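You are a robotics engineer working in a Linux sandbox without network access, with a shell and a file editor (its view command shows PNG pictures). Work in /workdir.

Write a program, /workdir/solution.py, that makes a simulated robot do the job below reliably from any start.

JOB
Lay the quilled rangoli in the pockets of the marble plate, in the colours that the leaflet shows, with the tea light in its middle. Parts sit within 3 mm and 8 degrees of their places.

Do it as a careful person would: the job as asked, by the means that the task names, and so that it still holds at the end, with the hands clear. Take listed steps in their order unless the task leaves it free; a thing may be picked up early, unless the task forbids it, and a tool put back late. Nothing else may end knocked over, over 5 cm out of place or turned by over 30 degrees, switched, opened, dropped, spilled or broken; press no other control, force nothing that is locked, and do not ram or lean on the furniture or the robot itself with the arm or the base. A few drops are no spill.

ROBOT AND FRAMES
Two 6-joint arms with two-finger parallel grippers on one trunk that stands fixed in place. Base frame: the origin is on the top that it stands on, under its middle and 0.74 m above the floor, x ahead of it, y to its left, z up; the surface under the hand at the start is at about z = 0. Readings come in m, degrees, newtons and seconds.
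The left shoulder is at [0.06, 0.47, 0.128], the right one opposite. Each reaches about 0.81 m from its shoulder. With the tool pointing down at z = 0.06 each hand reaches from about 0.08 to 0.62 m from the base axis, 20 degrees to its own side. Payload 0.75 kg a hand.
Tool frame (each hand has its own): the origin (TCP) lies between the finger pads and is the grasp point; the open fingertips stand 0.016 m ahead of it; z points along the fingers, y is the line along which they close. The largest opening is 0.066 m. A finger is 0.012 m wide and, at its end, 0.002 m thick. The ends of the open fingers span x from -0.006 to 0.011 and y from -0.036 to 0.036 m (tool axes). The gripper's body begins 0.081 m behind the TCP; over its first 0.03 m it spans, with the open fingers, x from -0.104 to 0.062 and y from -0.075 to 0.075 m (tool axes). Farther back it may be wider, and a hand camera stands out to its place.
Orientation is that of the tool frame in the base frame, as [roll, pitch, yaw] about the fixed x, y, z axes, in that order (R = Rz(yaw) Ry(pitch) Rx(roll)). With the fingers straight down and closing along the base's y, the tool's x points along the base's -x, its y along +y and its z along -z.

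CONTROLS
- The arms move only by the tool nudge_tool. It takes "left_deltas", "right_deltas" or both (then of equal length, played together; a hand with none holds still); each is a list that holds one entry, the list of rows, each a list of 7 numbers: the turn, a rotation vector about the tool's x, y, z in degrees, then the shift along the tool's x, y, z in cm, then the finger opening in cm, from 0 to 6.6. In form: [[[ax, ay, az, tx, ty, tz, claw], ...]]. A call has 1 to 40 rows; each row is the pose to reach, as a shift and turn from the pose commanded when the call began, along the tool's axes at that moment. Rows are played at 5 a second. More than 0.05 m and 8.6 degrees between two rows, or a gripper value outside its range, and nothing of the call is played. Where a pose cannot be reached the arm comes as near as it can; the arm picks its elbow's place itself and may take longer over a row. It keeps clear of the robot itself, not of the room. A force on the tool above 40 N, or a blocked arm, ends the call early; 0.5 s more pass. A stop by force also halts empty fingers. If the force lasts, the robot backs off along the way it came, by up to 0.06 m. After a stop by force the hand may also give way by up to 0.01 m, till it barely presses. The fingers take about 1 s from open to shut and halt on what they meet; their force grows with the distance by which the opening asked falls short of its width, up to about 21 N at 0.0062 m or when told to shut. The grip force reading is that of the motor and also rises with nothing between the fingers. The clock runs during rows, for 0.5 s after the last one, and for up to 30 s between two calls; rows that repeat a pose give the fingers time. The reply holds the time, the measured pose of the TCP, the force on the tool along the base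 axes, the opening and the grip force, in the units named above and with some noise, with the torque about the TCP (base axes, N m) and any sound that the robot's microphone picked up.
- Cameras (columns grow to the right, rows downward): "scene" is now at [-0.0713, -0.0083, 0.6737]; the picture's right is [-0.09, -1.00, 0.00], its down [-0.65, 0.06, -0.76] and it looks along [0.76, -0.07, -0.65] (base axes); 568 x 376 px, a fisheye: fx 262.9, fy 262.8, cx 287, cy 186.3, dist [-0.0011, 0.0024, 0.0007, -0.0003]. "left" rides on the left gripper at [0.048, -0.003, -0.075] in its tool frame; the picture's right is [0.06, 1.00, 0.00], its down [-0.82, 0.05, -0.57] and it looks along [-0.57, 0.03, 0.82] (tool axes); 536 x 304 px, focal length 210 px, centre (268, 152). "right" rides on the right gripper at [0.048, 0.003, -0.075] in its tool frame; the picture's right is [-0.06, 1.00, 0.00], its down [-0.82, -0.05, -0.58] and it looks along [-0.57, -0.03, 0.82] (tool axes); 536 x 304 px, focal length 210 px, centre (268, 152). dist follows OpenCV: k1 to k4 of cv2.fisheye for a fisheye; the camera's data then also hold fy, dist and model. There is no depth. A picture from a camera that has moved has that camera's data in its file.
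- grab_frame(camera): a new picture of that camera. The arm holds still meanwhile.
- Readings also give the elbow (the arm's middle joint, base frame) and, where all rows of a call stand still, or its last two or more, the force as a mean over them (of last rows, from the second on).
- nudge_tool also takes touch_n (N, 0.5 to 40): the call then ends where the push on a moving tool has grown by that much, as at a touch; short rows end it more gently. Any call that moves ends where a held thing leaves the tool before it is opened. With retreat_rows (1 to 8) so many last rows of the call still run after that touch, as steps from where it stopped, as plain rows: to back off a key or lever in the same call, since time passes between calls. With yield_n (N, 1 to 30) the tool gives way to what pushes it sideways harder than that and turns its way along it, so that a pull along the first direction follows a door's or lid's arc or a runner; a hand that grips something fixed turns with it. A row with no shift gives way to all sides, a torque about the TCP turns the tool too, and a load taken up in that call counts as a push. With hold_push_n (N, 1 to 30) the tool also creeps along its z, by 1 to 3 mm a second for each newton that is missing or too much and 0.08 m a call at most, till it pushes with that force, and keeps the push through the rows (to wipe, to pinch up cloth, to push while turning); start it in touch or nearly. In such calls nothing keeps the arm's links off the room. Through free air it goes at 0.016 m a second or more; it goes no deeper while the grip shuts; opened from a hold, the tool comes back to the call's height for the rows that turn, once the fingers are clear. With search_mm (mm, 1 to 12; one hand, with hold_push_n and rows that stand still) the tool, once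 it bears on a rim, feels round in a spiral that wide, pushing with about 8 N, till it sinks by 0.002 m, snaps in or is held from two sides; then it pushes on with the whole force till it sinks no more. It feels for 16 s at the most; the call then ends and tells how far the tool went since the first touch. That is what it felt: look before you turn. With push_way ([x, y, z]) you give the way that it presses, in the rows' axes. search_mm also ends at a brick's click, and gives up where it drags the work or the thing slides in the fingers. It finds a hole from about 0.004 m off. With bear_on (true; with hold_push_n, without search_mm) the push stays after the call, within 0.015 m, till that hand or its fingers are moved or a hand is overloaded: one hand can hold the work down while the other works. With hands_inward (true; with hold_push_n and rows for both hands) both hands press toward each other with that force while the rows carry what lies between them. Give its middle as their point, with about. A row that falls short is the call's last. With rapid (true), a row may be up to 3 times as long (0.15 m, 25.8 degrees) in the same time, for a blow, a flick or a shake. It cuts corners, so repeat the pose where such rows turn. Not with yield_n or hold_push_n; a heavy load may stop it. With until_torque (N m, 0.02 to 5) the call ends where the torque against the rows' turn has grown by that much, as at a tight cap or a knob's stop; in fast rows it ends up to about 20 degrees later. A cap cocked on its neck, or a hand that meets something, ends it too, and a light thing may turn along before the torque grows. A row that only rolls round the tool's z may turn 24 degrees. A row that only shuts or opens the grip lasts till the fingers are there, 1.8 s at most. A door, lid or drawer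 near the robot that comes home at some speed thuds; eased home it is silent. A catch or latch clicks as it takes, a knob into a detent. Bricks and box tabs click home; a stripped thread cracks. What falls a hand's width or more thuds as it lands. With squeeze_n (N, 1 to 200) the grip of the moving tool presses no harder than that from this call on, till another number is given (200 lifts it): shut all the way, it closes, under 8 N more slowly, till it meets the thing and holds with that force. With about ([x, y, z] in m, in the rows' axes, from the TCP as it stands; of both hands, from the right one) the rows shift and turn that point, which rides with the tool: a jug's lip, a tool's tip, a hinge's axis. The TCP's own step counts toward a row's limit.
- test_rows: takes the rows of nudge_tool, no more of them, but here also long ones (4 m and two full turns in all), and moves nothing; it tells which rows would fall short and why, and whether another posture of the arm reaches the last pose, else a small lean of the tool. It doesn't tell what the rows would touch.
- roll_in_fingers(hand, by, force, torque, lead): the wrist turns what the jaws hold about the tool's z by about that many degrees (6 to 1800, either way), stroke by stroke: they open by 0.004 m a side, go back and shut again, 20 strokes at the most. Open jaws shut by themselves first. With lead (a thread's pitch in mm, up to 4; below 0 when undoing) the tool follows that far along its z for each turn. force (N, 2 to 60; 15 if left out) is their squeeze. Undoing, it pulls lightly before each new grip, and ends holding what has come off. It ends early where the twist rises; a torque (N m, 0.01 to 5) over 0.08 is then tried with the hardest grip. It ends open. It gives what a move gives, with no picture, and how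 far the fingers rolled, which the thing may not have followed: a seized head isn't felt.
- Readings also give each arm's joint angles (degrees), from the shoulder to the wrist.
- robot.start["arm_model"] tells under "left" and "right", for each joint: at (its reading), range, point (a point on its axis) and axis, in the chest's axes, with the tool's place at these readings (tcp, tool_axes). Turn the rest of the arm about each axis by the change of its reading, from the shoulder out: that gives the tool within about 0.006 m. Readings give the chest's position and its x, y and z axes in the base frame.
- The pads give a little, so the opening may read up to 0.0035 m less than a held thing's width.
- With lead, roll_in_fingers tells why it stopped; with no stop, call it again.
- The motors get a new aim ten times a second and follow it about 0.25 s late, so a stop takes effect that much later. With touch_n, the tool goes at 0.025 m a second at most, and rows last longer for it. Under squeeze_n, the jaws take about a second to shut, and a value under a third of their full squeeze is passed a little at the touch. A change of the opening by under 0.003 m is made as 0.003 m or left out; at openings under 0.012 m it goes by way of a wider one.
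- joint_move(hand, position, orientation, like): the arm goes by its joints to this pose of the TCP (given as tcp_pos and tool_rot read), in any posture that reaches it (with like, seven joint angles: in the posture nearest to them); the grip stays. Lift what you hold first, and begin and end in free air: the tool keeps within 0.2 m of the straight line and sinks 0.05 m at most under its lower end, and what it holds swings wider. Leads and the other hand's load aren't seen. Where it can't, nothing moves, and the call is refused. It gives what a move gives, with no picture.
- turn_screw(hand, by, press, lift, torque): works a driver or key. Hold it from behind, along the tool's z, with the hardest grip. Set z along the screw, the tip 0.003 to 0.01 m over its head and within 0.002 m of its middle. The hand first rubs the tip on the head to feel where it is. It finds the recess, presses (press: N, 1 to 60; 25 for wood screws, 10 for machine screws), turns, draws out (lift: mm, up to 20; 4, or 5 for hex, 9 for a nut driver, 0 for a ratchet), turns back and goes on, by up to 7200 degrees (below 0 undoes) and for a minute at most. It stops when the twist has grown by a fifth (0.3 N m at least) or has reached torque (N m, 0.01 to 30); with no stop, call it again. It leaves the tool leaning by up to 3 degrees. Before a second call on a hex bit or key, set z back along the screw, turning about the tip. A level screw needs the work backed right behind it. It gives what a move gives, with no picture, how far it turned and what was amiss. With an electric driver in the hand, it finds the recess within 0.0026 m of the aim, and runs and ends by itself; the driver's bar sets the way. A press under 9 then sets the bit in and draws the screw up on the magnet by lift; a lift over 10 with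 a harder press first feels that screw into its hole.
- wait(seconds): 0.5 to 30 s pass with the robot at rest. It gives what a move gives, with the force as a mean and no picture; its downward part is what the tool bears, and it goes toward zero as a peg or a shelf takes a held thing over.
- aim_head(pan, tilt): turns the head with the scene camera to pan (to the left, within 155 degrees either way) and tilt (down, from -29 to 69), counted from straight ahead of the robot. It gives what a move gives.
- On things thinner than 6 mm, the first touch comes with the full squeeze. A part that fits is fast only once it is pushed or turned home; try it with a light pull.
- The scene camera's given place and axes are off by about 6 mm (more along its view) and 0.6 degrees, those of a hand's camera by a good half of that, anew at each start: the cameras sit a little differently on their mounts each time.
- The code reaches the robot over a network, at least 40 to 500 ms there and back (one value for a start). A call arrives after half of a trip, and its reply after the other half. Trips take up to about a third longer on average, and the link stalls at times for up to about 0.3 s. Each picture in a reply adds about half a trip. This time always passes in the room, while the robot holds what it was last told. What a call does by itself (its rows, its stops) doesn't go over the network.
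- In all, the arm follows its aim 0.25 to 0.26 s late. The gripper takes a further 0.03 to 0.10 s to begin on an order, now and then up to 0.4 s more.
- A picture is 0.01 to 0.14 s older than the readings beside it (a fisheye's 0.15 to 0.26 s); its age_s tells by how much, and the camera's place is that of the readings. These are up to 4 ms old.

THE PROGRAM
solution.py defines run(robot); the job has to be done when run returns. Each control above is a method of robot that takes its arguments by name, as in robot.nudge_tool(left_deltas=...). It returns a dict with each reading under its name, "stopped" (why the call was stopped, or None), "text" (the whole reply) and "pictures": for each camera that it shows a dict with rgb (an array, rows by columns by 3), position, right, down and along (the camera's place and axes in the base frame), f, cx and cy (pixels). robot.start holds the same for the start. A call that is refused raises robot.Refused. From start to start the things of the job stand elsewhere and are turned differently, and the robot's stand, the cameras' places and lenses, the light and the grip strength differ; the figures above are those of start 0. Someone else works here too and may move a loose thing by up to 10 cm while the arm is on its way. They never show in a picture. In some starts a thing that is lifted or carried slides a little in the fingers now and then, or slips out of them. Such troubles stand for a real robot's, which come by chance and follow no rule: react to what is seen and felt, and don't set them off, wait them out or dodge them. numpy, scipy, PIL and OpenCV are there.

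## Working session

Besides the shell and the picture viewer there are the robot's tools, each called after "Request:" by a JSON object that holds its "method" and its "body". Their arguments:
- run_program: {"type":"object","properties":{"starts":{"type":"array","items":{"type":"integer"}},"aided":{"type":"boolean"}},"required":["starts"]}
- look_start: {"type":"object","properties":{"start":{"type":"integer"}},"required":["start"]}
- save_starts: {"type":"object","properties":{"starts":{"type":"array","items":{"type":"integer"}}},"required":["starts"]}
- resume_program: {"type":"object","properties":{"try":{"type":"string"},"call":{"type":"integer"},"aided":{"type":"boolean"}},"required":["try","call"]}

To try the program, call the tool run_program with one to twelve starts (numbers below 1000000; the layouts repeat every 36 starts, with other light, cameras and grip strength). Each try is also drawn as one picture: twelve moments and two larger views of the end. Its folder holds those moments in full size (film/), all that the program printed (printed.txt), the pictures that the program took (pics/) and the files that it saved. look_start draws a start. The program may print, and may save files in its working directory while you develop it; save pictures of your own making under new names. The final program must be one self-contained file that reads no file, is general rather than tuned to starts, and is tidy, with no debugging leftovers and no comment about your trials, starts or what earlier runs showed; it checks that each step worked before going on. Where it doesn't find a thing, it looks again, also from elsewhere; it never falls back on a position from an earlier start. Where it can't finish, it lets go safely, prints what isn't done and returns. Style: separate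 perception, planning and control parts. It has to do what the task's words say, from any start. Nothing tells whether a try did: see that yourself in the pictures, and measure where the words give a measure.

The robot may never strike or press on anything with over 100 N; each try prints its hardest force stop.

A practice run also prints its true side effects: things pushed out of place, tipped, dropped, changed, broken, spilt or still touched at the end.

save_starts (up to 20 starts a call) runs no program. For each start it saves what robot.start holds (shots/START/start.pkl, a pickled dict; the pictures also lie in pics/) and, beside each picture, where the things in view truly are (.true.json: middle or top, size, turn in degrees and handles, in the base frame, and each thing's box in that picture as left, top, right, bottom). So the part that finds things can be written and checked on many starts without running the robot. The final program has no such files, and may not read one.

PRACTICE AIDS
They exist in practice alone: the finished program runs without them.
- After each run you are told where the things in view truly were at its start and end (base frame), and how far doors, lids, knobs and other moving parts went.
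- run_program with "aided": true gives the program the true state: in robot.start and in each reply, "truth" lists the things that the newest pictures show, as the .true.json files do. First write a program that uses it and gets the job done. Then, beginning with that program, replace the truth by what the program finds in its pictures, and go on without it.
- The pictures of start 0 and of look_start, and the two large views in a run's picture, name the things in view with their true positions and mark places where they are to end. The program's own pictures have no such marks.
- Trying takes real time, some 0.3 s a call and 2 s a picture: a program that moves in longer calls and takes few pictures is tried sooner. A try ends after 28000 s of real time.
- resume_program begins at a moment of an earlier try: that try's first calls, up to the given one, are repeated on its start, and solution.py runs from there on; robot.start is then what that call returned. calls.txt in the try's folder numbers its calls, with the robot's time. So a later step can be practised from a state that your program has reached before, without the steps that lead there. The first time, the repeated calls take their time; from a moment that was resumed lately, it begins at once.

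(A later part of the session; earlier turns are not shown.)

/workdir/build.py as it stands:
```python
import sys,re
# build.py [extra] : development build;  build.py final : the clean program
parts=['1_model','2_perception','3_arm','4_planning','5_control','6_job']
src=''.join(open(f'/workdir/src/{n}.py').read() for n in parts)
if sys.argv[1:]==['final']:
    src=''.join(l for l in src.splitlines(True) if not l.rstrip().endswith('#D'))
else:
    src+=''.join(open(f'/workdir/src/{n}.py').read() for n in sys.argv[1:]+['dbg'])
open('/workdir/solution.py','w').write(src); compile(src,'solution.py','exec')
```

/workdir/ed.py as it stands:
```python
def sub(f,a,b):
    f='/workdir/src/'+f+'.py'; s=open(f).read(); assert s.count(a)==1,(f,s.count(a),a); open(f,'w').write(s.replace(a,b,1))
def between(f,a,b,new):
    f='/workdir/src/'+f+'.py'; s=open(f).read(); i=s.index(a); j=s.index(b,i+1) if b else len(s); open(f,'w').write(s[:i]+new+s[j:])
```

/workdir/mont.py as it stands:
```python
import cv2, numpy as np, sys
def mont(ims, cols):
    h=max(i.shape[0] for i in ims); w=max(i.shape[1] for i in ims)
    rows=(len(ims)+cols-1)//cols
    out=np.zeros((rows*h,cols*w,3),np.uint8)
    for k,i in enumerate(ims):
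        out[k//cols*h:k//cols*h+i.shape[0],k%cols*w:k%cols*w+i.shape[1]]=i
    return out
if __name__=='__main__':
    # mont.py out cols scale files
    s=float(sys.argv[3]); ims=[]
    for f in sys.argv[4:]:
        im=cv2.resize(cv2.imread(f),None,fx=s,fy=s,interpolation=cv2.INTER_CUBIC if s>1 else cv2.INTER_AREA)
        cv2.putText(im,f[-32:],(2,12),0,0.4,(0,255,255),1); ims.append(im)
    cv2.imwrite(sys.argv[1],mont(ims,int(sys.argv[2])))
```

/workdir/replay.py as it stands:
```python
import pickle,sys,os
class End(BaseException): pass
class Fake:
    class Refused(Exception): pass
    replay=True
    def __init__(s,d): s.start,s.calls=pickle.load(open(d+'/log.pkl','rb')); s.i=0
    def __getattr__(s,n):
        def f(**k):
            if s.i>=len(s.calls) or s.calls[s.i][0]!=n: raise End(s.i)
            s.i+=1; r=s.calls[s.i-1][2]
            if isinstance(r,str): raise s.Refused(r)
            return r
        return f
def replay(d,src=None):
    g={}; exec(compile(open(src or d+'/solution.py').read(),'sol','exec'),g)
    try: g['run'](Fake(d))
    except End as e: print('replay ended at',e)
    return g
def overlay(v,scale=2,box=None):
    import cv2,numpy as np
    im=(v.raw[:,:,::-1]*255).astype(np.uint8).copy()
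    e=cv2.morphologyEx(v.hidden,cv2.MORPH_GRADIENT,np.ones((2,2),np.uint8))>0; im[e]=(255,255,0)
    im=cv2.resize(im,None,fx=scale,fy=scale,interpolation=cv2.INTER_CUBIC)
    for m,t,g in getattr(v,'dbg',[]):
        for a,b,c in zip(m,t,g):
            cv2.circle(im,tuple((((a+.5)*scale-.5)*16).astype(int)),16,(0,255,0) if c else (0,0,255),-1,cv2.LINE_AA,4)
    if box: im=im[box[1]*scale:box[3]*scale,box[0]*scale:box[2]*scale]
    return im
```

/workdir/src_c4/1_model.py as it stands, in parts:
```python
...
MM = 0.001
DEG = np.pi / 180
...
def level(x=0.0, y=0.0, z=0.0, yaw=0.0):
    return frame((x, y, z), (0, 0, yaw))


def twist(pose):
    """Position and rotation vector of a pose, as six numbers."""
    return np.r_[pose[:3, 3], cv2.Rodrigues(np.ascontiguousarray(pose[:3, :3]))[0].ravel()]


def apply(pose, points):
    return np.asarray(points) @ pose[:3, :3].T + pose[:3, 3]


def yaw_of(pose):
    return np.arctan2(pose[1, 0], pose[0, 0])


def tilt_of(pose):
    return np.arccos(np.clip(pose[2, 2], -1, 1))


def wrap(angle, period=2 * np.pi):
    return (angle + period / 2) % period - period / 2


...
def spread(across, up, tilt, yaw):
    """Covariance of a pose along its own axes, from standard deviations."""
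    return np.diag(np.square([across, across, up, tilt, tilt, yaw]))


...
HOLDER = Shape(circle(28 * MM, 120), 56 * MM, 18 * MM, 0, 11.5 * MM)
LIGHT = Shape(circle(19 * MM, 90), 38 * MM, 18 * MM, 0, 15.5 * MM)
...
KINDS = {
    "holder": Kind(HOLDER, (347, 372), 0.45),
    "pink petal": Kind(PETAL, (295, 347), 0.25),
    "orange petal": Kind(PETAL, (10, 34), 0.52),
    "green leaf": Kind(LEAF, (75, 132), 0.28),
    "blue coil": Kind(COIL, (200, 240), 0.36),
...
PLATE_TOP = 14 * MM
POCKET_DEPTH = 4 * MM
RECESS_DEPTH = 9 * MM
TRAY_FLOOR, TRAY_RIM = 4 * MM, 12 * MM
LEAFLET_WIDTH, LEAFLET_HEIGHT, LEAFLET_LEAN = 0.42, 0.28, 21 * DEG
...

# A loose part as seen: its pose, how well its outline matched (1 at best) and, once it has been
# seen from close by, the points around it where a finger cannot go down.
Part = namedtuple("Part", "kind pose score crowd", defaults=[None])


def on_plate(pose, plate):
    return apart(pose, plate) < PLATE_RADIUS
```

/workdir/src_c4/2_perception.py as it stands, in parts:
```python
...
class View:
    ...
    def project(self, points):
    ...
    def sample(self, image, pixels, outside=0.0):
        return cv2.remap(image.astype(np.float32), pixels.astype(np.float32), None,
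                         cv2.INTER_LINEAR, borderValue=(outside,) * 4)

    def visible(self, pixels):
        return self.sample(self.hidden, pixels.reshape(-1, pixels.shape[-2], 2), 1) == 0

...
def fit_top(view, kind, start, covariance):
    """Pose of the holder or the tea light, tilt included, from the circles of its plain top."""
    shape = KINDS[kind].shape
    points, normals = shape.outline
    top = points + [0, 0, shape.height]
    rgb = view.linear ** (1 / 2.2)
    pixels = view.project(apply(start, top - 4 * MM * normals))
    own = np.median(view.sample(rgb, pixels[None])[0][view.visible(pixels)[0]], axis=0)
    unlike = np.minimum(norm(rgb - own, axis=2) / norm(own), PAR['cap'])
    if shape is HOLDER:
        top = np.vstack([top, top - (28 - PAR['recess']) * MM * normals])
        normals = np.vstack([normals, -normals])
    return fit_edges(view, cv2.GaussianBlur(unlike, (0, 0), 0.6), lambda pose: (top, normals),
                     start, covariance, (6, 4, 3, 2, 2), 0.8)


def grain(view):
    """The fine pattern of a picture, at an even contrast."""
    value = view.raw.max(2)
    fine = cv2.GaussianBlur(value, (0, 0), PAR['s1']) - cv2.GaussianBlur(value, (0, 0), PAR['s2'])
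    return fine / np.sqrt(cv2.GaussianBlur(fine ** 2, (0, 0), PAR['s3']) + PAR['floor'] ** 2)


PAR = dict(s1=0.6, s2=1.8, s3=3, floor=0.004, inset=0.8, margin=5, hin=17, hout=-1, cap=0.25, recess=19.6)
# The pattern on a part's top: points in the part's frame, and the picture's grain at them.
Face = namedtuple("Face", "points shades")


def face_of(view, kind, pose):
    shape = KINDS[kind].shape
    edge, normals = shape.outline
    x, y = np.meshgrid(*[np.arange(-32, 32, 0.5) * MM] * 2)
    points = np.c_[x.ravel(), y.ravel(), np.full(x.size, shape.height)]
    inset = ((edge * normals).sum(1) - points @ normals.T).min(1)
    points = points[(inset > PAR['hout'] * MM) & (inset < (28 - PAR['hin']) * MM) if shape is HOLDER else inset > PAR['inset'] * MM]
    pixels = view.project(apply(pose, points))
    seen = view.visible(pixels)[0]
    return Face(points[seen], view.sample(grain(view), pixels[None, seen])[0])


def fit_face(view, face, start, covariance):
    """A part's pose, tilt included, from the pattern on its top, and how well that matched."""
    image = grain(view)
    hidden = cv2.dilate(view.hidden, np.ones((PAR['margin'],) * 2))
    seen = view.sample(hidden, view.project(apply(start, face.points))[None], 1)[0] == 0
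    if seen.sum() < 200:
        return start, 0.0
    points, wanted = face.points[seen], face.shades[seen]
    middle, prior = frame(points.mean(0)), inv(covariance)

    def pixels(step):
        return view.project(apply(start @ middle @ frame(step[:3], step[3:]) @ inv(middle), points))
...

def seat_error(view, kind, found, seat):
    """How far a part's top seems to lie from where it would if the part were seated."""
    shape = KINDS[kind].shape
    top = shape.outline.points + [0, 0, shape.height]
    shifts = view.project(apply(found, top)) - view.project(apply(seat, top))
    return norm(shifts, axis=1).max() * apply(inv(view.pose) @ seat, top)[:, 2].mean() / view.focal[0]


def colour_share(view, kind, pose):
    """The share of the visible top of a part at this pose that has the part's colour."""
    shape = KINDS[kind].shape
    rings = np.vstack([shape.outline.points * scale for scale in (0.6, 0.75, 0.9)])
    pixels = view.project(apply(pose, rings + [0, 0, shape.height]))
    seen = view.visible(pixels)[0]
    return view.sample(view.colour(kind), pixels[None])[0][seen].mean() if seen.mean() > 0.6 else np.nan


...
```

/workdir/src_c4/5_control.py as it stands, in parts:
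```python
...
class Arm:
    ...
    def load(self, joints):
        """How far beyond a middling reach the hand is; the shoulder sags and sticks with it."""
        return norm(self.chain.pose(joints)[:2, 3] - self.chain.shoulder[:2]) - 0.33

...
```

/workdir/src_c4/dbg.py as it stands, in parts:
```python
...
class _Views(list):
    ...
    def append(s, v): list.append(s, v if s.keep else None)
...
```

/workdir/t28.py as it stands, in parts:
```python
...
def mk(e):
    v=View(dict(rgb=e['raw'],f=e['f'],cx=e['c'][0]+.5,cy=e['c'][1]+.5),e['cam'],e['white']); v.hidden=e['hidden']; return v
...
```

```bash
cd /workdir; cat > e3.py <<'EOF'
from ed import *
# ---- model
sub('1_model','''# A loose part as seen: its pose, how well its outline matched (1 at best) and, once it has been
# seen from close by, the points around it where a finger cannot go down.
Part = namedtuple("Part", "kind pose score crowd", defaults=[None])
''','''# A loose part as seen: its pose, how well its outline matched (1 at best) and, once it has been
# seen from close by, the points around it where a finger cannot go down and the look of its top.
Part = namedtuple("Part", "kind pose score crowd face", defaults=[None, None])


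def turned_like(pose, other, shape):
    """Of the poses in which a shape looks the same, the one that is turned most like another."""
    turn = yaw_of(inv(pose) @ other)
    return pose @ level(yaw=turn - (wrap(turn, shape.period) if shape.period else 0))
''')
sub('1_model','''POCKET_DEPTH = 4 * MM
RECESS_DEPTH = 9 * MM
''','''POCKET_DEPTH = 4 * MM
RECESS_RADIUS, RECESS_DEPTH = 19.6 * MM, 9 * MM
''')
# ---- perception
sub('2_perception',"norm(own), PAR['cap'])","norm(own), 0.25)")
sub('2_perception',"top = np.vstack([top, top - (28 - PAR['recess']) * MM * normals])","top = np.vstack([top, RECESS_RADIUS * normals + [0, 0, shape.height]])")
between('2_perception','def grain(view):','def fit_face(','''def grain(view):
    """The fine pattern of a picture, at an even contrast."""
    value = view.raw.max(2)
    fine = cv2.GaussianBlur(value, (0, 0), 0.6) - cv2.GaussianBlur(value, (0, 0), 1.8)
    return fine / np.sqrt(cv2.GaussianBlur(fine ** 2, (0, 0), 3) + 0.004 ** 2)


# The spiral on a quilled part's top: points in the part's frame, and the grain at them.
Face = namedtuple("Face", "points shades")


def face_of(view, kind, pose):
    shape = KINDS[kind].shape
    if shape is HOLDER or shape is LIGHT:
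        return None
    edge, normals = shape.outline
    x, y = np.meshgrid(*[np.arange(-32, 32, 0.5) * MM] * 2)
    points = np.c_[x.ravel(), y.ravel(), np.full(x.size, shape.height)]
    points = points[((edge * normals).sum(1) - points @ normals.T).min(1) > 0.8 * MM]
    pixels = view.project(apply(pose, points))
    seen = view.visible(pixels)[0]
    return Face(points[seen], view.sample(grain(view), pixels[None, seen])[0])


''')
sub('2_perception',"np.ones((PAR['margin'],) * 2)","np.ones((5, 5))")
between('2_perception','def seat_error(','def colour_share(','''ANY_TILT = spread(4 * MM, 3 * MM, 14 * DEG, 5 * DEG)
SAME_TILT = spread(2 * MM, 0.2 * MM, 0.3 * DEG, 4 * DEG)


def locate(view, part, start, covariance):
    """A part's pose from its top, by which its tilt shows; None if it is not near `start`."""
    if part.face is None:
        fit = fit_top(view, part.kind, start, covariance)
        log('  top', fit.count, fit.share, twist(inv(start) @ fit.pose) * U)  #D
        return fit.pose if fit.share > 0.55 else None
    pose, score = fit_face(view, part.face, start, covariance)
    log('  face', score, twist(inv(start) @ pose) * U)  #D
    return pose if score > 0.38 else None


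''')
sub('2_perception','''    own = np.median(view.sample(rgb, pixels[None])[0][view.visible(pixels)[0]], axis=0)
''','''    own = np.median(view.sample(rgb, pixels[None])[0][view.visible(pixels)[0]], axis=0)
''')
EOF
python3 e3.py; python3 build.py; cat > t35.py <<'EOF'
exec(open('t28.py').read().split('for r in sys.argv')[0])
import os
log=lambda *a:None
half=int(os.environ.get('H',0))
R=['012_start0','012_start2','013_start21','014_start3','014_start4','014_start16'][half::2]
for r in R:
    for e in pickle.load(open(f'v/chk_{r}.pkl','rb')):
        if e['tag']=='inspect':
            if e['pose'][2,3]<0.008: ref=e
            flat=e['pose'][2,3]<0.008
        elif e['tag']=='held' and flat and e['kind']==ref['kind']:
            part=Part(e['kind'],ref['pose'],1,None,face_of(mk(ref),e['kind'],ref['pose'])); v=mk(e); ex=e['prior']
            a=locate(v,part,ex,ANY_TILT)
            if a is None: print(r,e['n'],e['kind'],'NONE'); continue
            d=inv(ex)@a; h=KINDS[e['kind']].shape.height
            top=apply(d,[0,0,h])-[0,0,h]
            b=locate(v,part,ex@level(*top[:2],0,yaw_of(d)),SAME_TILT)
            f=lambda p:(twist(inv(ex)@p)*U)[[0,1,5]].round(1)
            print(r[-7:],e['n'],e['kind'][:3],f'tilt {tilt_of(d)/DEG:.1f} dz {top[2]*1e3:.1f}','pinned',None if b is None else f(b),'sil',f(e['pose']))
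        elif e['tag']=='check' and e['kind'] in('holder','tea light'):
            part=Part(e['kind'],0,1); a=locate(mk(e),part,e['pose'],ANY_TILT)
            print('   check',e['kind'],None if a is None else (twist(inv(e['pose'])@a)*U).round(1))
EOF
H=0 python3 t35.py > /tmp/a0 & H=1 python3 t35.py > /tmp/a1; wait; cat /tmp/a0 /tmp/a1 | cut -c1-120
```

```text
_start0 26 hol tilt 1.4 dz -0.6 pinned [-0.4 -0.3 -3.1] sil [-0.4 -0.2  0. ]
   check holder [ 0.9  0.  -2.2 -0.6  0.3  0. ]
_start0 30 pin tilt 1.0 dz -0.7 pinned [-0.2 -0.2 -0.1] sil [-0.3 -0.   0.6]
_start0 34 pin tilt 1.1 dz -0.8 pinned [-0.1 -0.1 -0. ] sil [0.4 0.3 2.1]
_start0 38 pin tilt 1.6 dz -1.5 pinned [-0.2 -0.2  0.1] sil [-0.4 -0.1 -0. ]
_start0 42 ora tilt 1.8 dz -1.1 pinned [-0.2 -0.2 -0.2] sil [-0.8  0.5  0.8]
_start0 46 ora tilt 1.7 dz -0.7 pinned [-0.6  0.1  0.7] sil [-1.  -0.3  0.6]
_start0 50 ora tilt 1.9 dz -1.0 pinned [-0.6  0.2 -0.6] sil [-1.2  0.8  0.1]
_start0 55 gre tilt 2.2 dz -1.0 pinned [ 0.   0.  -0.1] sil [ 0.9  0.1 -0.2]
_start0 59 gre tilt 0.7 dz -0.3 pinned [ 0.2 -0.1 -0.1] sil [-0.1  0.1 -0.2]
_start0 65 gre tilt 2.1 dz -1.0 pinned [ 0.  -0.   0.2] sil [ 0.9 -0.1  0.6]
_start0 71 gre tilt 3.3 dz -1.8 pinned [-0.2  0.1 -0.1] sil [-1.3  0.1 -0.5]
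_start0 75 gre tilt 1.5 dz -0.6 pinned [-0.2  0.1  0.1] sil [-1.   0.2 -0. ]
_start0 80 gre tilt 0.3 dz 0.0 pinned [-0.2 -0.2 -0. ] sil [ 0.2 -0.3  0.4]
_start0 84 blu tilt 0.7 dz -0.2 pinned [-0.1 -0.1  1.8] sil [-0.5  0.1  0. ]
_start0 88 blu tilt 0.5 dz 0.3 pinned [ 0.  -0.3 -1.4] sil [ 0. -0. -0.]
_start0 92 blu tilt 0.3 dz -0.0 pinned [-0.2  0.2  0.9] sil [-0.5 -0.1  0. ]
_start0 96 yel tilt 0.7 dz 0.1 pinned [-0.3  0.1 -0.1] sil [-0.6 -0.3  0. ]
_start0 97 yel tilt 1.4 dz 0.6 pinned [ 0.4  0.4 -0.4] sil [-0.   0.5 -0. ]
_start0 101 yel tilt 0.5 dz -0.4 pinned [-0.1 -0.1 -0.8] sil [-0.4 -0.3 -0. ]
_start0 105 yel tilt 0.3 dz 0.1 pinned [-0.  -0.   0.8] sil [-0.5  0.  -0. ]
_start0 109 tea tilt 5.1 dz -0.2 pinned [ 0.2  0.3 -0. ] sil [0. 0. 0.]
   check tea light [ 0.3 -0.5 -1.1 -1.4  0.4 -0. ]
start21 26 hol tilt 0.9 dz -1.0 pinned [-0.7 -0.6 -2.6] sil [-0.7 -0.7  0. ]
   check holder [ 0.9 -0.8  0.1 -5.5 -1.6 -0. ]
start21 30 pin tilt 0.5 dz -0.4 pinned [ 0.3 -0.2 -0.4] sil [-0.2  0.   0.1]
start21 34 pin tilt 0.8 dz -1.1 pinned [ 0.3 -0.7 -0.6] sil [-0.  -0.5 -0.5]
start21 41 pin tilt 1.2 dz -0.9 pinned [-0.2 -0.4 -0.4] sil [-0.1  0.   0.8]
start21 45 ora tilt 2.0 dz -0.2 pinned [ 1.3 -0.7 -0.5] sil [ 0.8 -0.3  0.3]
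start21 49 ora tilt 1.2 dz -0.9 pinned [0.1 0.8 0.8] sil [0.3 0.7 0.9]
start21 54 ora tilt 1.8 dz -0.9 pinned [ 0.5 -0.1  0. ] sil [-0.1 -0.3  0.4]
start21 58 gre tilt 0.5 dz -0.5 pinned [ 0.4  0.1 -0. ] sil [ 0.8  0.  -0.9]
start21 66 gre tilt 2.1 dz -0.4 pinned [-0.1 -0.   0.1] sil [ 0.6 -0.1 -0.2]
start21 82 gre tilt 1.0 dz 0.2 pinned [-0.1 -0.   0.1] sil [ 0.4 -0.   0.4]
start21 86 gre tilt 1.8 dz -0.9 pinned [ 0.1  1.  -0.1] sil [0.7 0.7 0.4]
start21 90 gre tilt 1.4 dz -0.8 pinned [ 0.3 -0.7 -0.3] sil [-0.6 -0.6  0.2]
start21 94 gre tilt 2.2 dz -0.9 pinned [-0.3 -0.6 -0.3] sil [-1.4 -0.6 -0.5]
start21 98 blu tilt 0.4 dz 0.2 pinned [ 0.7 -0.2 -1. ] sil [ 0.3 -0.2  0. ]
start21 102 blu tilt 0.3 dz -0.3 pinned [-0.7  0.5  0.7] sil [-0.6  0.5  0. ]
start21 126 blu tilt 1.1 dz 0.1 pinned [ 0.  -1.   0.6] sil [-0.5 -0.7 -0. ]
start21 130 yel tilt 0.6 dz 0.0 pinned [-0.   0.4 -0. ] sil [-0.4  0.5  0. ]
start21 143 yel tilt 0.0 dz 0.2 pinned [-0.3 -0.9  0.1] sil [-0.8 -0.6  0. ]
start21 147 yel tilt 0.7 dz -0.2 pinned [ 0.  -0.8  2.4] sil [-0.3 -0.9  0. ]
start21 151 tea tilt 4.2 dz 0.1 pinned [ 0.4 -0.8  0.1] sil [ 0.2 -0.9  0. ]
   check tea light [ 1.   0.3 -0.8 -0.5  0.8 -0. ]
_start4 28 hol tilt 2.0 dz -1.7 pinned [-0.7  1.  11.6] sil [-0.5  1.  -0. ]
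   check holder [ 0.9  0.5 -2.4 -0.6  0.2 -0. ]
_start4 32 pin tilt 0.7 dz -1.1 pinned [ 0.4  0.1 -0. ] sil [0.4 0.1 0.3]
_start4 36 pin tilt 1.0 dz -1.2 pinned [-0.3  0.7  1.2] sil [-0.6  0.6  0.4]
_start4 43 pin tilt 0.8 dz -0.6 pinned [-0.6 -1.   0.2] sil [-0.7 -0.8  0.8]
_start4 47 ora tilt 2.2 dz -1.1 pinned [ 0.1  0.8 -0.7] sil [-0.7  0.8 -0.5]
_start4 51 ora tilt 1.9 dz -1.3 pinned [-0.1  0.8  0.5] sil [-0.5  1.3  1. ]
_start4 55 ora tilt 0.7 dz -1.0 pinned [ 0.2 -1.  -0.5] sil [ 0.5 -0.8  0.1]
_start4 59 gre tilt 1.8 dz -0.7 pinned [-0.2  0.1  0.1] sil [ 0.6  0.1 -0.8]
_start4 63 gre tilt 5.3 dz -1.3 pinned [0.4 0.  0.1] sil [ 1.3 -0.1  0.1]
_start4 67 gre tilt 1.5 dz -0.7 pinned [ 0.6  0.7 -0.2] sil [-0.5  0.8 -0.4]
_start4 76 gre tilt 2.8 dz -1.2 pinned [ 0.1 -0.6 -0.5] sil [ 1.5 -1.1 -0.4]
_start4 80 gre tilt 0.7 dz -0.9 pinned [-0.   0.8  0.5] sil [-0.7  0.7 -0.8]
_start4 87 gre tilt 0.6 dz -0.5 pinned [-0.   0.9 -0.1] sil [-0.8  0.8 -0.5]
_start4 91 blu tilt 0.2 dz 0.0 pinned [ 0.1 -0.1  0.3] sil [-0.3  0.3 -0. ]
_start4 95 blu tilt 0.3 dz -0.2 pinned [-0.   0.7 -0.6] sil [-0.7  0.6  0. ]
_start4 102 blu tilt 1.6 dz -0.2 pinned [-0.6  0.2 -2.4] sil [-0.7 -0.3 -0. ]
_start4 106 yel tilt 0.6 dz 0.3 pinned [-0.1  0.3 -0.6] sil [-0.7 -0.  -0. ]
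_start4 111 yel tilt 0.6 dz -0.4 pinned [-0.2  0.8  0.6] sil [-0.5  0.8 -0. ]
_start4 115 yel tilt 0.1 dz -0.7 pinned [0.8 0.4 2.4] sil [0.9 0.8 0. ]
_start4 119 tea tilt 4.9 dz -2.3 pinned [-0.7  1.7 -0.1] sil [0.1 1.1 0. ]
   check tea light [ 0.8  1.6 -0.9 -0.5  0.6  0. ]
_start2 26 hol tilt 0.8 dz -0.3 pinned [ 0.   0.2 -2.4] sil [-0.3  0.3 -0. ]
   check holder [ 0.2  0.8 -1.9 -0.9  0.1  0. ]
_start2 32 pin tilt 1.4 dz -0.8 pinned [ 0.1 -0.1  0. ] sil [-0.5  0.1  0.1]
_start2 36 pin tilt 0.9 dz -1.0 pinned [-0.1 -0.1 -0.6] sil [0.  0.1 0.1]
_start2 40 pin tilt 1.8 dz -1.0 pinned [-0.3  0.1  0.5] sil [-0.7  0.3  0.4]
_start2 44 ora tilt 1.9 dz -1.0 pinned [ 0.3 -0.  -0.3] sil [-0.5  0.2  0.3]
_start2 48 ora tilt 1.3 dz -0.6 pinned [ 0.2  0.2 -0.2] sil [-0.2  0.5 -0.3]
_start2 52 ora tilt 0.9 dz -0.8 pinned [-0.1 -0.2  0.6] sil [-0.  -0.6 -0.7]
_start2 57 gre tilt 2.3 dz -0.3 pinned [-0.1  0.1  0.2] sil [ 0.6 -0.1  0.9]
_start2 61 gre tilt 1.2 dz -0.6 pinned [-0.1 -0.2  0.1] sil [ 0.6  0.  -0.6]
_start2 62 gre tilt 2.1 dz 0.0 pinned [-0.8  0.   0.8] sil [-0.1 -0.1 -0.4]
_start2 71 gre tilt 1.2 dz -0.5 pinned [-0.2 -0.   0.4] sil [ 0.9 -0.1  0.2]
_start2 78 gre tilt 0.6 dz -0.1 pinned [-0.2  0.1 -0.1] sil [-0.5  0.1 -0.5]
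_start2 82 gre tilt 2.3 dz -1.2 pinned [-0.5  0.1 -0.1] sil [-1.3  0.1 -0.8]
_start2 86 gre tilt 0.0 dz 0.4 pinned [-0.2  0.2 -0.1] sil [-0.9  0.2 -0.7]
_start2 90 blu tilt 0.4 dz 0.1 pinned [ 0.1  0.  -1. ] sil [-0.2  0.  -0. ]
_start2 94 blu tilt 0.8 dz 0.2 pinned [-0.4  0.1  1.9] sil [-0.6  0.3  0. ]
_start2 98 blu tilt 1.5 dz -0.1 pinned [0.2 0.4 1.3] sil [-0.2  0.  -0. ]
_start2 102 yel tilt 0.8 dz 0.3 pinned [-0.2  0.4 -0.7] sil [-0.7  0.  -0. ]
_start2 106 yel tilt 0.2 dz -0.2 pinned [-0.2  0.3  0.3] sil [-0.3  0.2 -0. ]
_start2 112 yel tilt 0.4 dz -0.1 pinned [0.  0.  1.5] sil [-0.2 -0.3  0. ]
_start2 116 tea tilt 1.7 dz 1.0 pinned [0.2 0.4 0. ] sil [0. 0. 0.]
   check tea light [-0.6  0.6 -1.2 -0.6  1.2 -0. ]
_start3 28 hol tilt 0.6 dz -3.0 pinned [-2.  -0.9 -6.5] sil [-1.3 -0.7 -0. ]
   check holder [ 1.4  2.7  0.6  5.2 -2.7 -0. ]
_start3 32 pin tilt 0.5 dz -0.7 pinned [ 0.3  0.1 -0.4] sil [ 0.3  0.1 -0.8]
_start3 36 pin tilt 1.4 dz -0.4 pinned [ 0.2 -0.  -0.2] sil [ 0.  -0.1  0.1]
_start3 40 pin tilt 1.1 dz -0.9 pinned [-0.3 -0.3  0.2] sil [-0.2  0.   0.8]
_start3 44 ora tilt 1.6 dz -0.9 pinned [ 0.4 -0.4  0.1] sil [-0.5 -0.6  0.4]
_start3 48 ora tilt 1.1 dz -0.8 pinned [-0.1  0.3  0.1] sil [ 0.1 -0.4 -0.1]
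_start3 52 ora tilt 2.4 dz -1.0 pinned [ 0.4  0.1 -0.2] sil [-0.2  0.6 -0.1]
_start3 56 gre tilt 3.2 dz -0.9 pinned [-0.3  0.3  0.3] sil [0.7 0.2 0.3]
_start3 60 gre tilt 2.9 dz -0.7 pinned [ 0.6 -0.3 -0.1] sil [-0.2 -0.3 -0.4]
_start3 65 gre tilt 5.3 dz -1.5 pinned [-0.4  0.3  0.1] sil [0.3 0.3 0.6]
_start3 69 gre tilt 2.0 dz -1.1 pinned [0.1 0.3 0.1] sil [-0.9  0.3  0.8]
_start3 73 gre tilt 3.2 dz -1.9 pinned [-0.1  0.1  0. ] sil [-0.9  0.2 -0.3]
_start3 84 gre tilt 2.0 dz -0.5 pinned [-1.   0.2  0. ] sil [0.3 0.1 0.2]
_start3 88 blu tilt 0.6 dz -0.4 pinned [-0.6  0.4 -2.3] sil [-1.2  0.4 -0. ]
_start3 92 blu tilt 6.6 dz -0.1 pinned [ 0.2 -0.2  1. ] sil [-0.8 -0.1 -0. ]
_start3 96 blu tilt 0.4 dz -0.0 pinned [0.1 0.2 2.2] sil [-0.5 -0.1 -0. ]
_start3 101 yel tilt 0.2 dz -0.1 pinned [-0.  -0.2 -1.3] sil [ 0.4 -0.6  0. ]
_start3 105 yel tilt 0.6 dz -0.3 pinned [-0.1 -0.  -0.4] sil [-0.4 -0.  -0. ]
_start3 109 yel tilt 0.2 dz -0.5 pinned [-0.3 -0.3  0. ] sil [-0.5 -0.4  0. ]
014_start3 113 tea light NONE
   check tea light [-0.1  0.5 -1.1 -0.3  0.3 -0. ]
start16 28 hol tilt 0.9 dz -1.5 pinned [-1.3 -0.9 -1.8] sil [-0.9 -0.8 -0. ]
   check holder [ 1.2  1.7 -0.3  3.  -2.6 -0. ]
start16 32 pin tilt 1.0 dz -0.6 pinned [-0.3 -0.4 -0.2] sil [-0.3 -0.2  0.6]
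start16 36 pin tilt 1.3 dz -0.7 pinned [-0.5  0.2  0.8] sil [-1.2  0.   0.2]
start16 42 pin tilt 0.9 dz -0.9 pinned [0.1 0.2 0.3] sil [0.  0.3 0.6]
start16 46 ora tilt 1.2 dz -0.7 pinned [0.1 0.1 0.2] sil [-0.3  0.7  1. ]
start16 50 ora tilt 0.5 dz -1.2 pinned [ 0.8 -0.1 -0.3] sil [ 0.9 -0.1  0.2]
start16 54 ora tilt 2.9 dz 2.1 pinned [ 0.7 -0.1  0.6] sil [ 0.8 -0.4 -0.6]
start16 58 gre tilt 1.8 dz -0.4 pinned [-0.1 -0.3  0.2] sil [ 0.9 -0.3  0.5]
start16 62 gre tilt 2.0 dz -0.5 pinned [0.5 0.2 0.4] sil [-0.   0.2 -0.1]
start16 66 gre tilt 1.4 dz -0.7 pinned [ 0.4 -0.2  0.4] sil [ 1.4 -0.2  0.6]
start16 70 gre tilt 0.6 dz -0.2 pinned [-0.4 -0.5  0.4] sil [-0.9 -0.2  0.1]
start16 74 gre tilt 0.9 dz -0.3 pinned [-0.3 -0.1 -0.3] sil [-1.1 -0.1 -0.8]
start16 81 gre tilt 2.9 dz -1.1 pinned [0.3 0.  0.2] sil [ 1.3 -0.3  0.1]
start16 85 blu tilt 0.3 dz -0.1 pinned [-0.5  0.4 -2. ] sil [-0.9  0.2 -0. ]
start16 89 blu tilt 0.5 dz 0.3 pinned [ 0.3 -0.2 -0.3] sil [ 0.1  0.2 -0. ]
start16 93 blu tilt 0.5 dz -0.2 pinned [-0.2 -0.5  1.3] sil [-0.9 -0.7 -0. ]
start16 97 yel tilt 0.2 dz 0.3 pinned [ 0.  -0.2  1.6] sil [-0.4 -0.1  0. ]
start16 101 yel tilt 0.3 dz -0.2 pinned [-0.6 -0.9 -0.1] sil [-0.5 -1.  -0. ]
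start16 133 yel tilt 0.3 dz 0.4 pinned [-0.   0.2  0.6] sil [-0.4  0.2  0. ]
start16 138 tea tilt 3.6 dz -0.3 pinned [ 1.1 -0.5  0. ] sil [ 0.  -0.1  0. ]
   check tea light [ 1.2  0.9 -0.9 -0.4  0.3 -0. ]
```

```bash
cd /workdir; cat > t36.py <<'EOF'
exec(open('t28.py').read().split('for r in sys.argv')[0])
from replay import overlay
from mont import mont
log=lambda *a:None
ims=[]
for r in ['012_start0','013_start21','014_start3','014_start16','014_start4','012_start2']:
    D=[e for e in pickle.load(open(f'v/chk_{r}.pkl','rb')) if e.get('kind')=='holder']
    for e in D:
        v=mk(e); start=e['prior'] if e['tag']=='held' else e['pose']
        f=fit_top(v,'holder',start,spread(2*MM,.2*MM,.3*DEG,.1*DEG)); d=inv(start)@f.pose
        Rt=e['tool'][:3,:3].T@start[:3,:3]
        v2=mk(e); g=fit_top(v2,'holder',start,spread(3*MM,3*MM,8*DEG,.1*DEG)); d2=inv(start)@g.pose
        print(r[-7:],e['n'],e['tag'].ljust(7),f'z0 {start[2,3]*1e3:.1f} {f.share:.2f} sw {f.swell:.2f} pinned(tool axes)',(Rt@d[:3,3]*1e3).round(1),'loose top',(Rt@(apply(d2,[0,0,.018])-[0,0,.018])*1e3).round(1),'up',(Rt@d2[:3,2]/DEG).round(1)[:2], 'sil',(Rt@(inv(start)@e['pose'])[:3,3]*1e3).round(1))
        if e['tag'] in('held',) or (e['tag']=='inspect' and e is D[1]):
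            c=v.project(apply(start,[[0,0,.018]]))[0].astype(int); y=min(max(c[1]-80,0),304-150); ims.append(overlay(v,2,(c[0]-90,y,c[0]+90,y+150)))
cv2.imwrite('v/a.png',mont(ims[:8],4))
EOF
python3 t36.py
```

```text
_start0 24 inspect z0 4.1 1.00 sw -0.59 pinned(tool axes) [0.  0.1 0.4] loose top [-0.1  0.1  0.5] up [-1.1 -0.4] sil [0. 0. 0.]
_start0 25 inspect z0 4.5 1.00 sw -0.80 pinned(tool axes) [-0.   0.1  0.4] loose top [-0.2  0.   0.4] up [-0.4 -0.3] sil [ 0. -0.  0.]
_start0 26 held    z0 33.9 0.88 sw -1.12 pinned(tool axes) [0.2 0.2 0.7] loose top [-0.2  0.2  0.6] up [-0.7 -0. ] sil [0.3 0.2 0.6]
_start0 27 check   z0 10.2 0.99 sw -0.79 pinned(tool axes) [ 0.2 -0.7  1.4] loose top [-0.7 -0.7  2.2] up [-0.7  0.1] sil [ 0. -0. -0.]
start21 24 inspect z0 4.0 0.80 sw -0.41 pinned(tool axes) [0.  0.1 0.6] loose top [-0.4  0.1  2.3] up [0.1 1.3] sil [ 0. -0. -0.]
start21 25 inspect z0 4.0 0.84 sw -0.62 pinned(tool axes) [-0.1  0.2  0.5] loose top [-0.3  0.2  0.9] up [-0.1  0.2] sil [ 0.  0. -0.]
start21 26 held    z0 34.3 0.76 sw -0.78 pinned(tool axes) [ 0.3 -0.6  0.7] loose top [-0.1 -0.7  1. ] up [-0.6 -0.2] sil [ 0.7 -0.7  0.4]
start21 27 check   z0 10.0 0.79 sw -0.56 pinned(tool axes) [-0.7 -0.5  0.5] loose top [-1.   0.1  0. ] up [-3.2  4.3] sil [-0. -0. -0.]
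_start3 26 inspect z0 4.0 0.99 sw -0.52 pinned(tool axes) [ 0.4 -0.   0.8] loose top [-0.   0.   1.9] up [-15.3   0.4] sil [-0. -0.  0.]
_start3 27 inspect z0 3.7 0.71 sw -0.67 pinned(tool axes) [0.1 0.1 1.3] loose top [-0.2  0.1  1.9] up [-16.1   0.8] sil [-0. -0.  0.]
_start3 28 held    z0 33.6 0.81 sw -0.63 pinned(tool axes) [0.9 0.2 1.7] loose top [-0.1  0.1  3.1] up [-15.4   0. ] sil [1.5 0.1 0.1]
_start3 29 check   z0 10.2 0.84 sw -0.52 pinned(tool axes) [-1.8  0.1 -0.5] loose top [-1.3  0.1 -0.2] up [-9.  -0.2] sil [-0. -0.  0.]
start16 26 inspect z0 4.0 0.97 sw -0.64 pinned(tool axes) [ 0.  -0.1  0.9] loose top [-0.3  0.   2. ] up [-20.7   0.5] sil [ 0.  0. -0.]
start16 27 inspect z0 3.8 0.82 sw -0.52 pinned(tool axes) [0.3 0.1 0.9] loose top [-0.3  0.3  2.1] up [-20.5   0.6] sil [-0. -0.  0.]
start16 28 held    z0 34.4 0.83 sw -0.81 pinned(tool axes) [ 0.8 -0.1  0.9] loose top [ 0.2 -0.2  1.5] up [-21.2   0.2] sil [ 1.1 -0.2 -0.3]
start16 29 check   z0 10.2 0.95 sw -0.71 pinned(tool axes) [-0.9 -0.1 -0. ] loose top [-0.7  0.   0.6] up [-17.3   0.5] sil [0. 0. 0.]
_start4 26 inspect z0 4.1 0.75 sw -0.44 pinned(tool axes) [-0.1  0.   0.9] loose top [-0.3  0.1  2.1] up [-1.8  0.7] sil [-0.  0. -0.]
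_start4 27 inspect z0 4.0 0.74 sw -0.54 pinned(tool axes) [-0.3  0.2  0.9] loose top [-0.6  0.1  1.5] up [-0.  -0.9] sil [0. 0. 0.]
_start4 28 held    z0 34.0 0.68 sw -0.73 pinned(tool axes) [0.2 0.9 1.1] loose top [-0.6  0.8  1.7] up [-1.5 -0.6] sil [0.5 1.  0.6]
_start4 29 check   z0 10.1 0.84 sw -0.83 pinned(tool axes) [-0.  -0.5  1.4] loose top [-1.1 -0.5  2.4] up [-0.6  0.5] sil [-0. -0.  0.]
_start2 24 inspect z0 4.1 0.81 sw -0.57 pinned(tool axes) [-0.   0.1 -0.1] loose top [0.  0.2 0.1] up [1.9 1.3] sil [0. 0. 0.]
_start2 25 inspect z0 4.6 0.84 sw -0.86 pinned(tool axes) [-0.1  0.2  0.1] loose top [-0.1  0.1  0.3] up [1.1 0.1] sil [-0. -0.  0.]
_start2 26 held    z0 30.9 0.77 sw -1.11 pinned(tool axes) [-0.1  0.2  0.3] loose top [-0.3  0.2  0.2] up [-0.2 -0.1] sil [0.3 0.3 0.6]
_start2 27 check   z0 10.0 0.95 sw -0.80 pinned(tool axes) [-0.3  0.3  1.2] loose top [-1.   0.3  1.9] up [-2.2  0.1] sil [ 0. -0. -0.]
```

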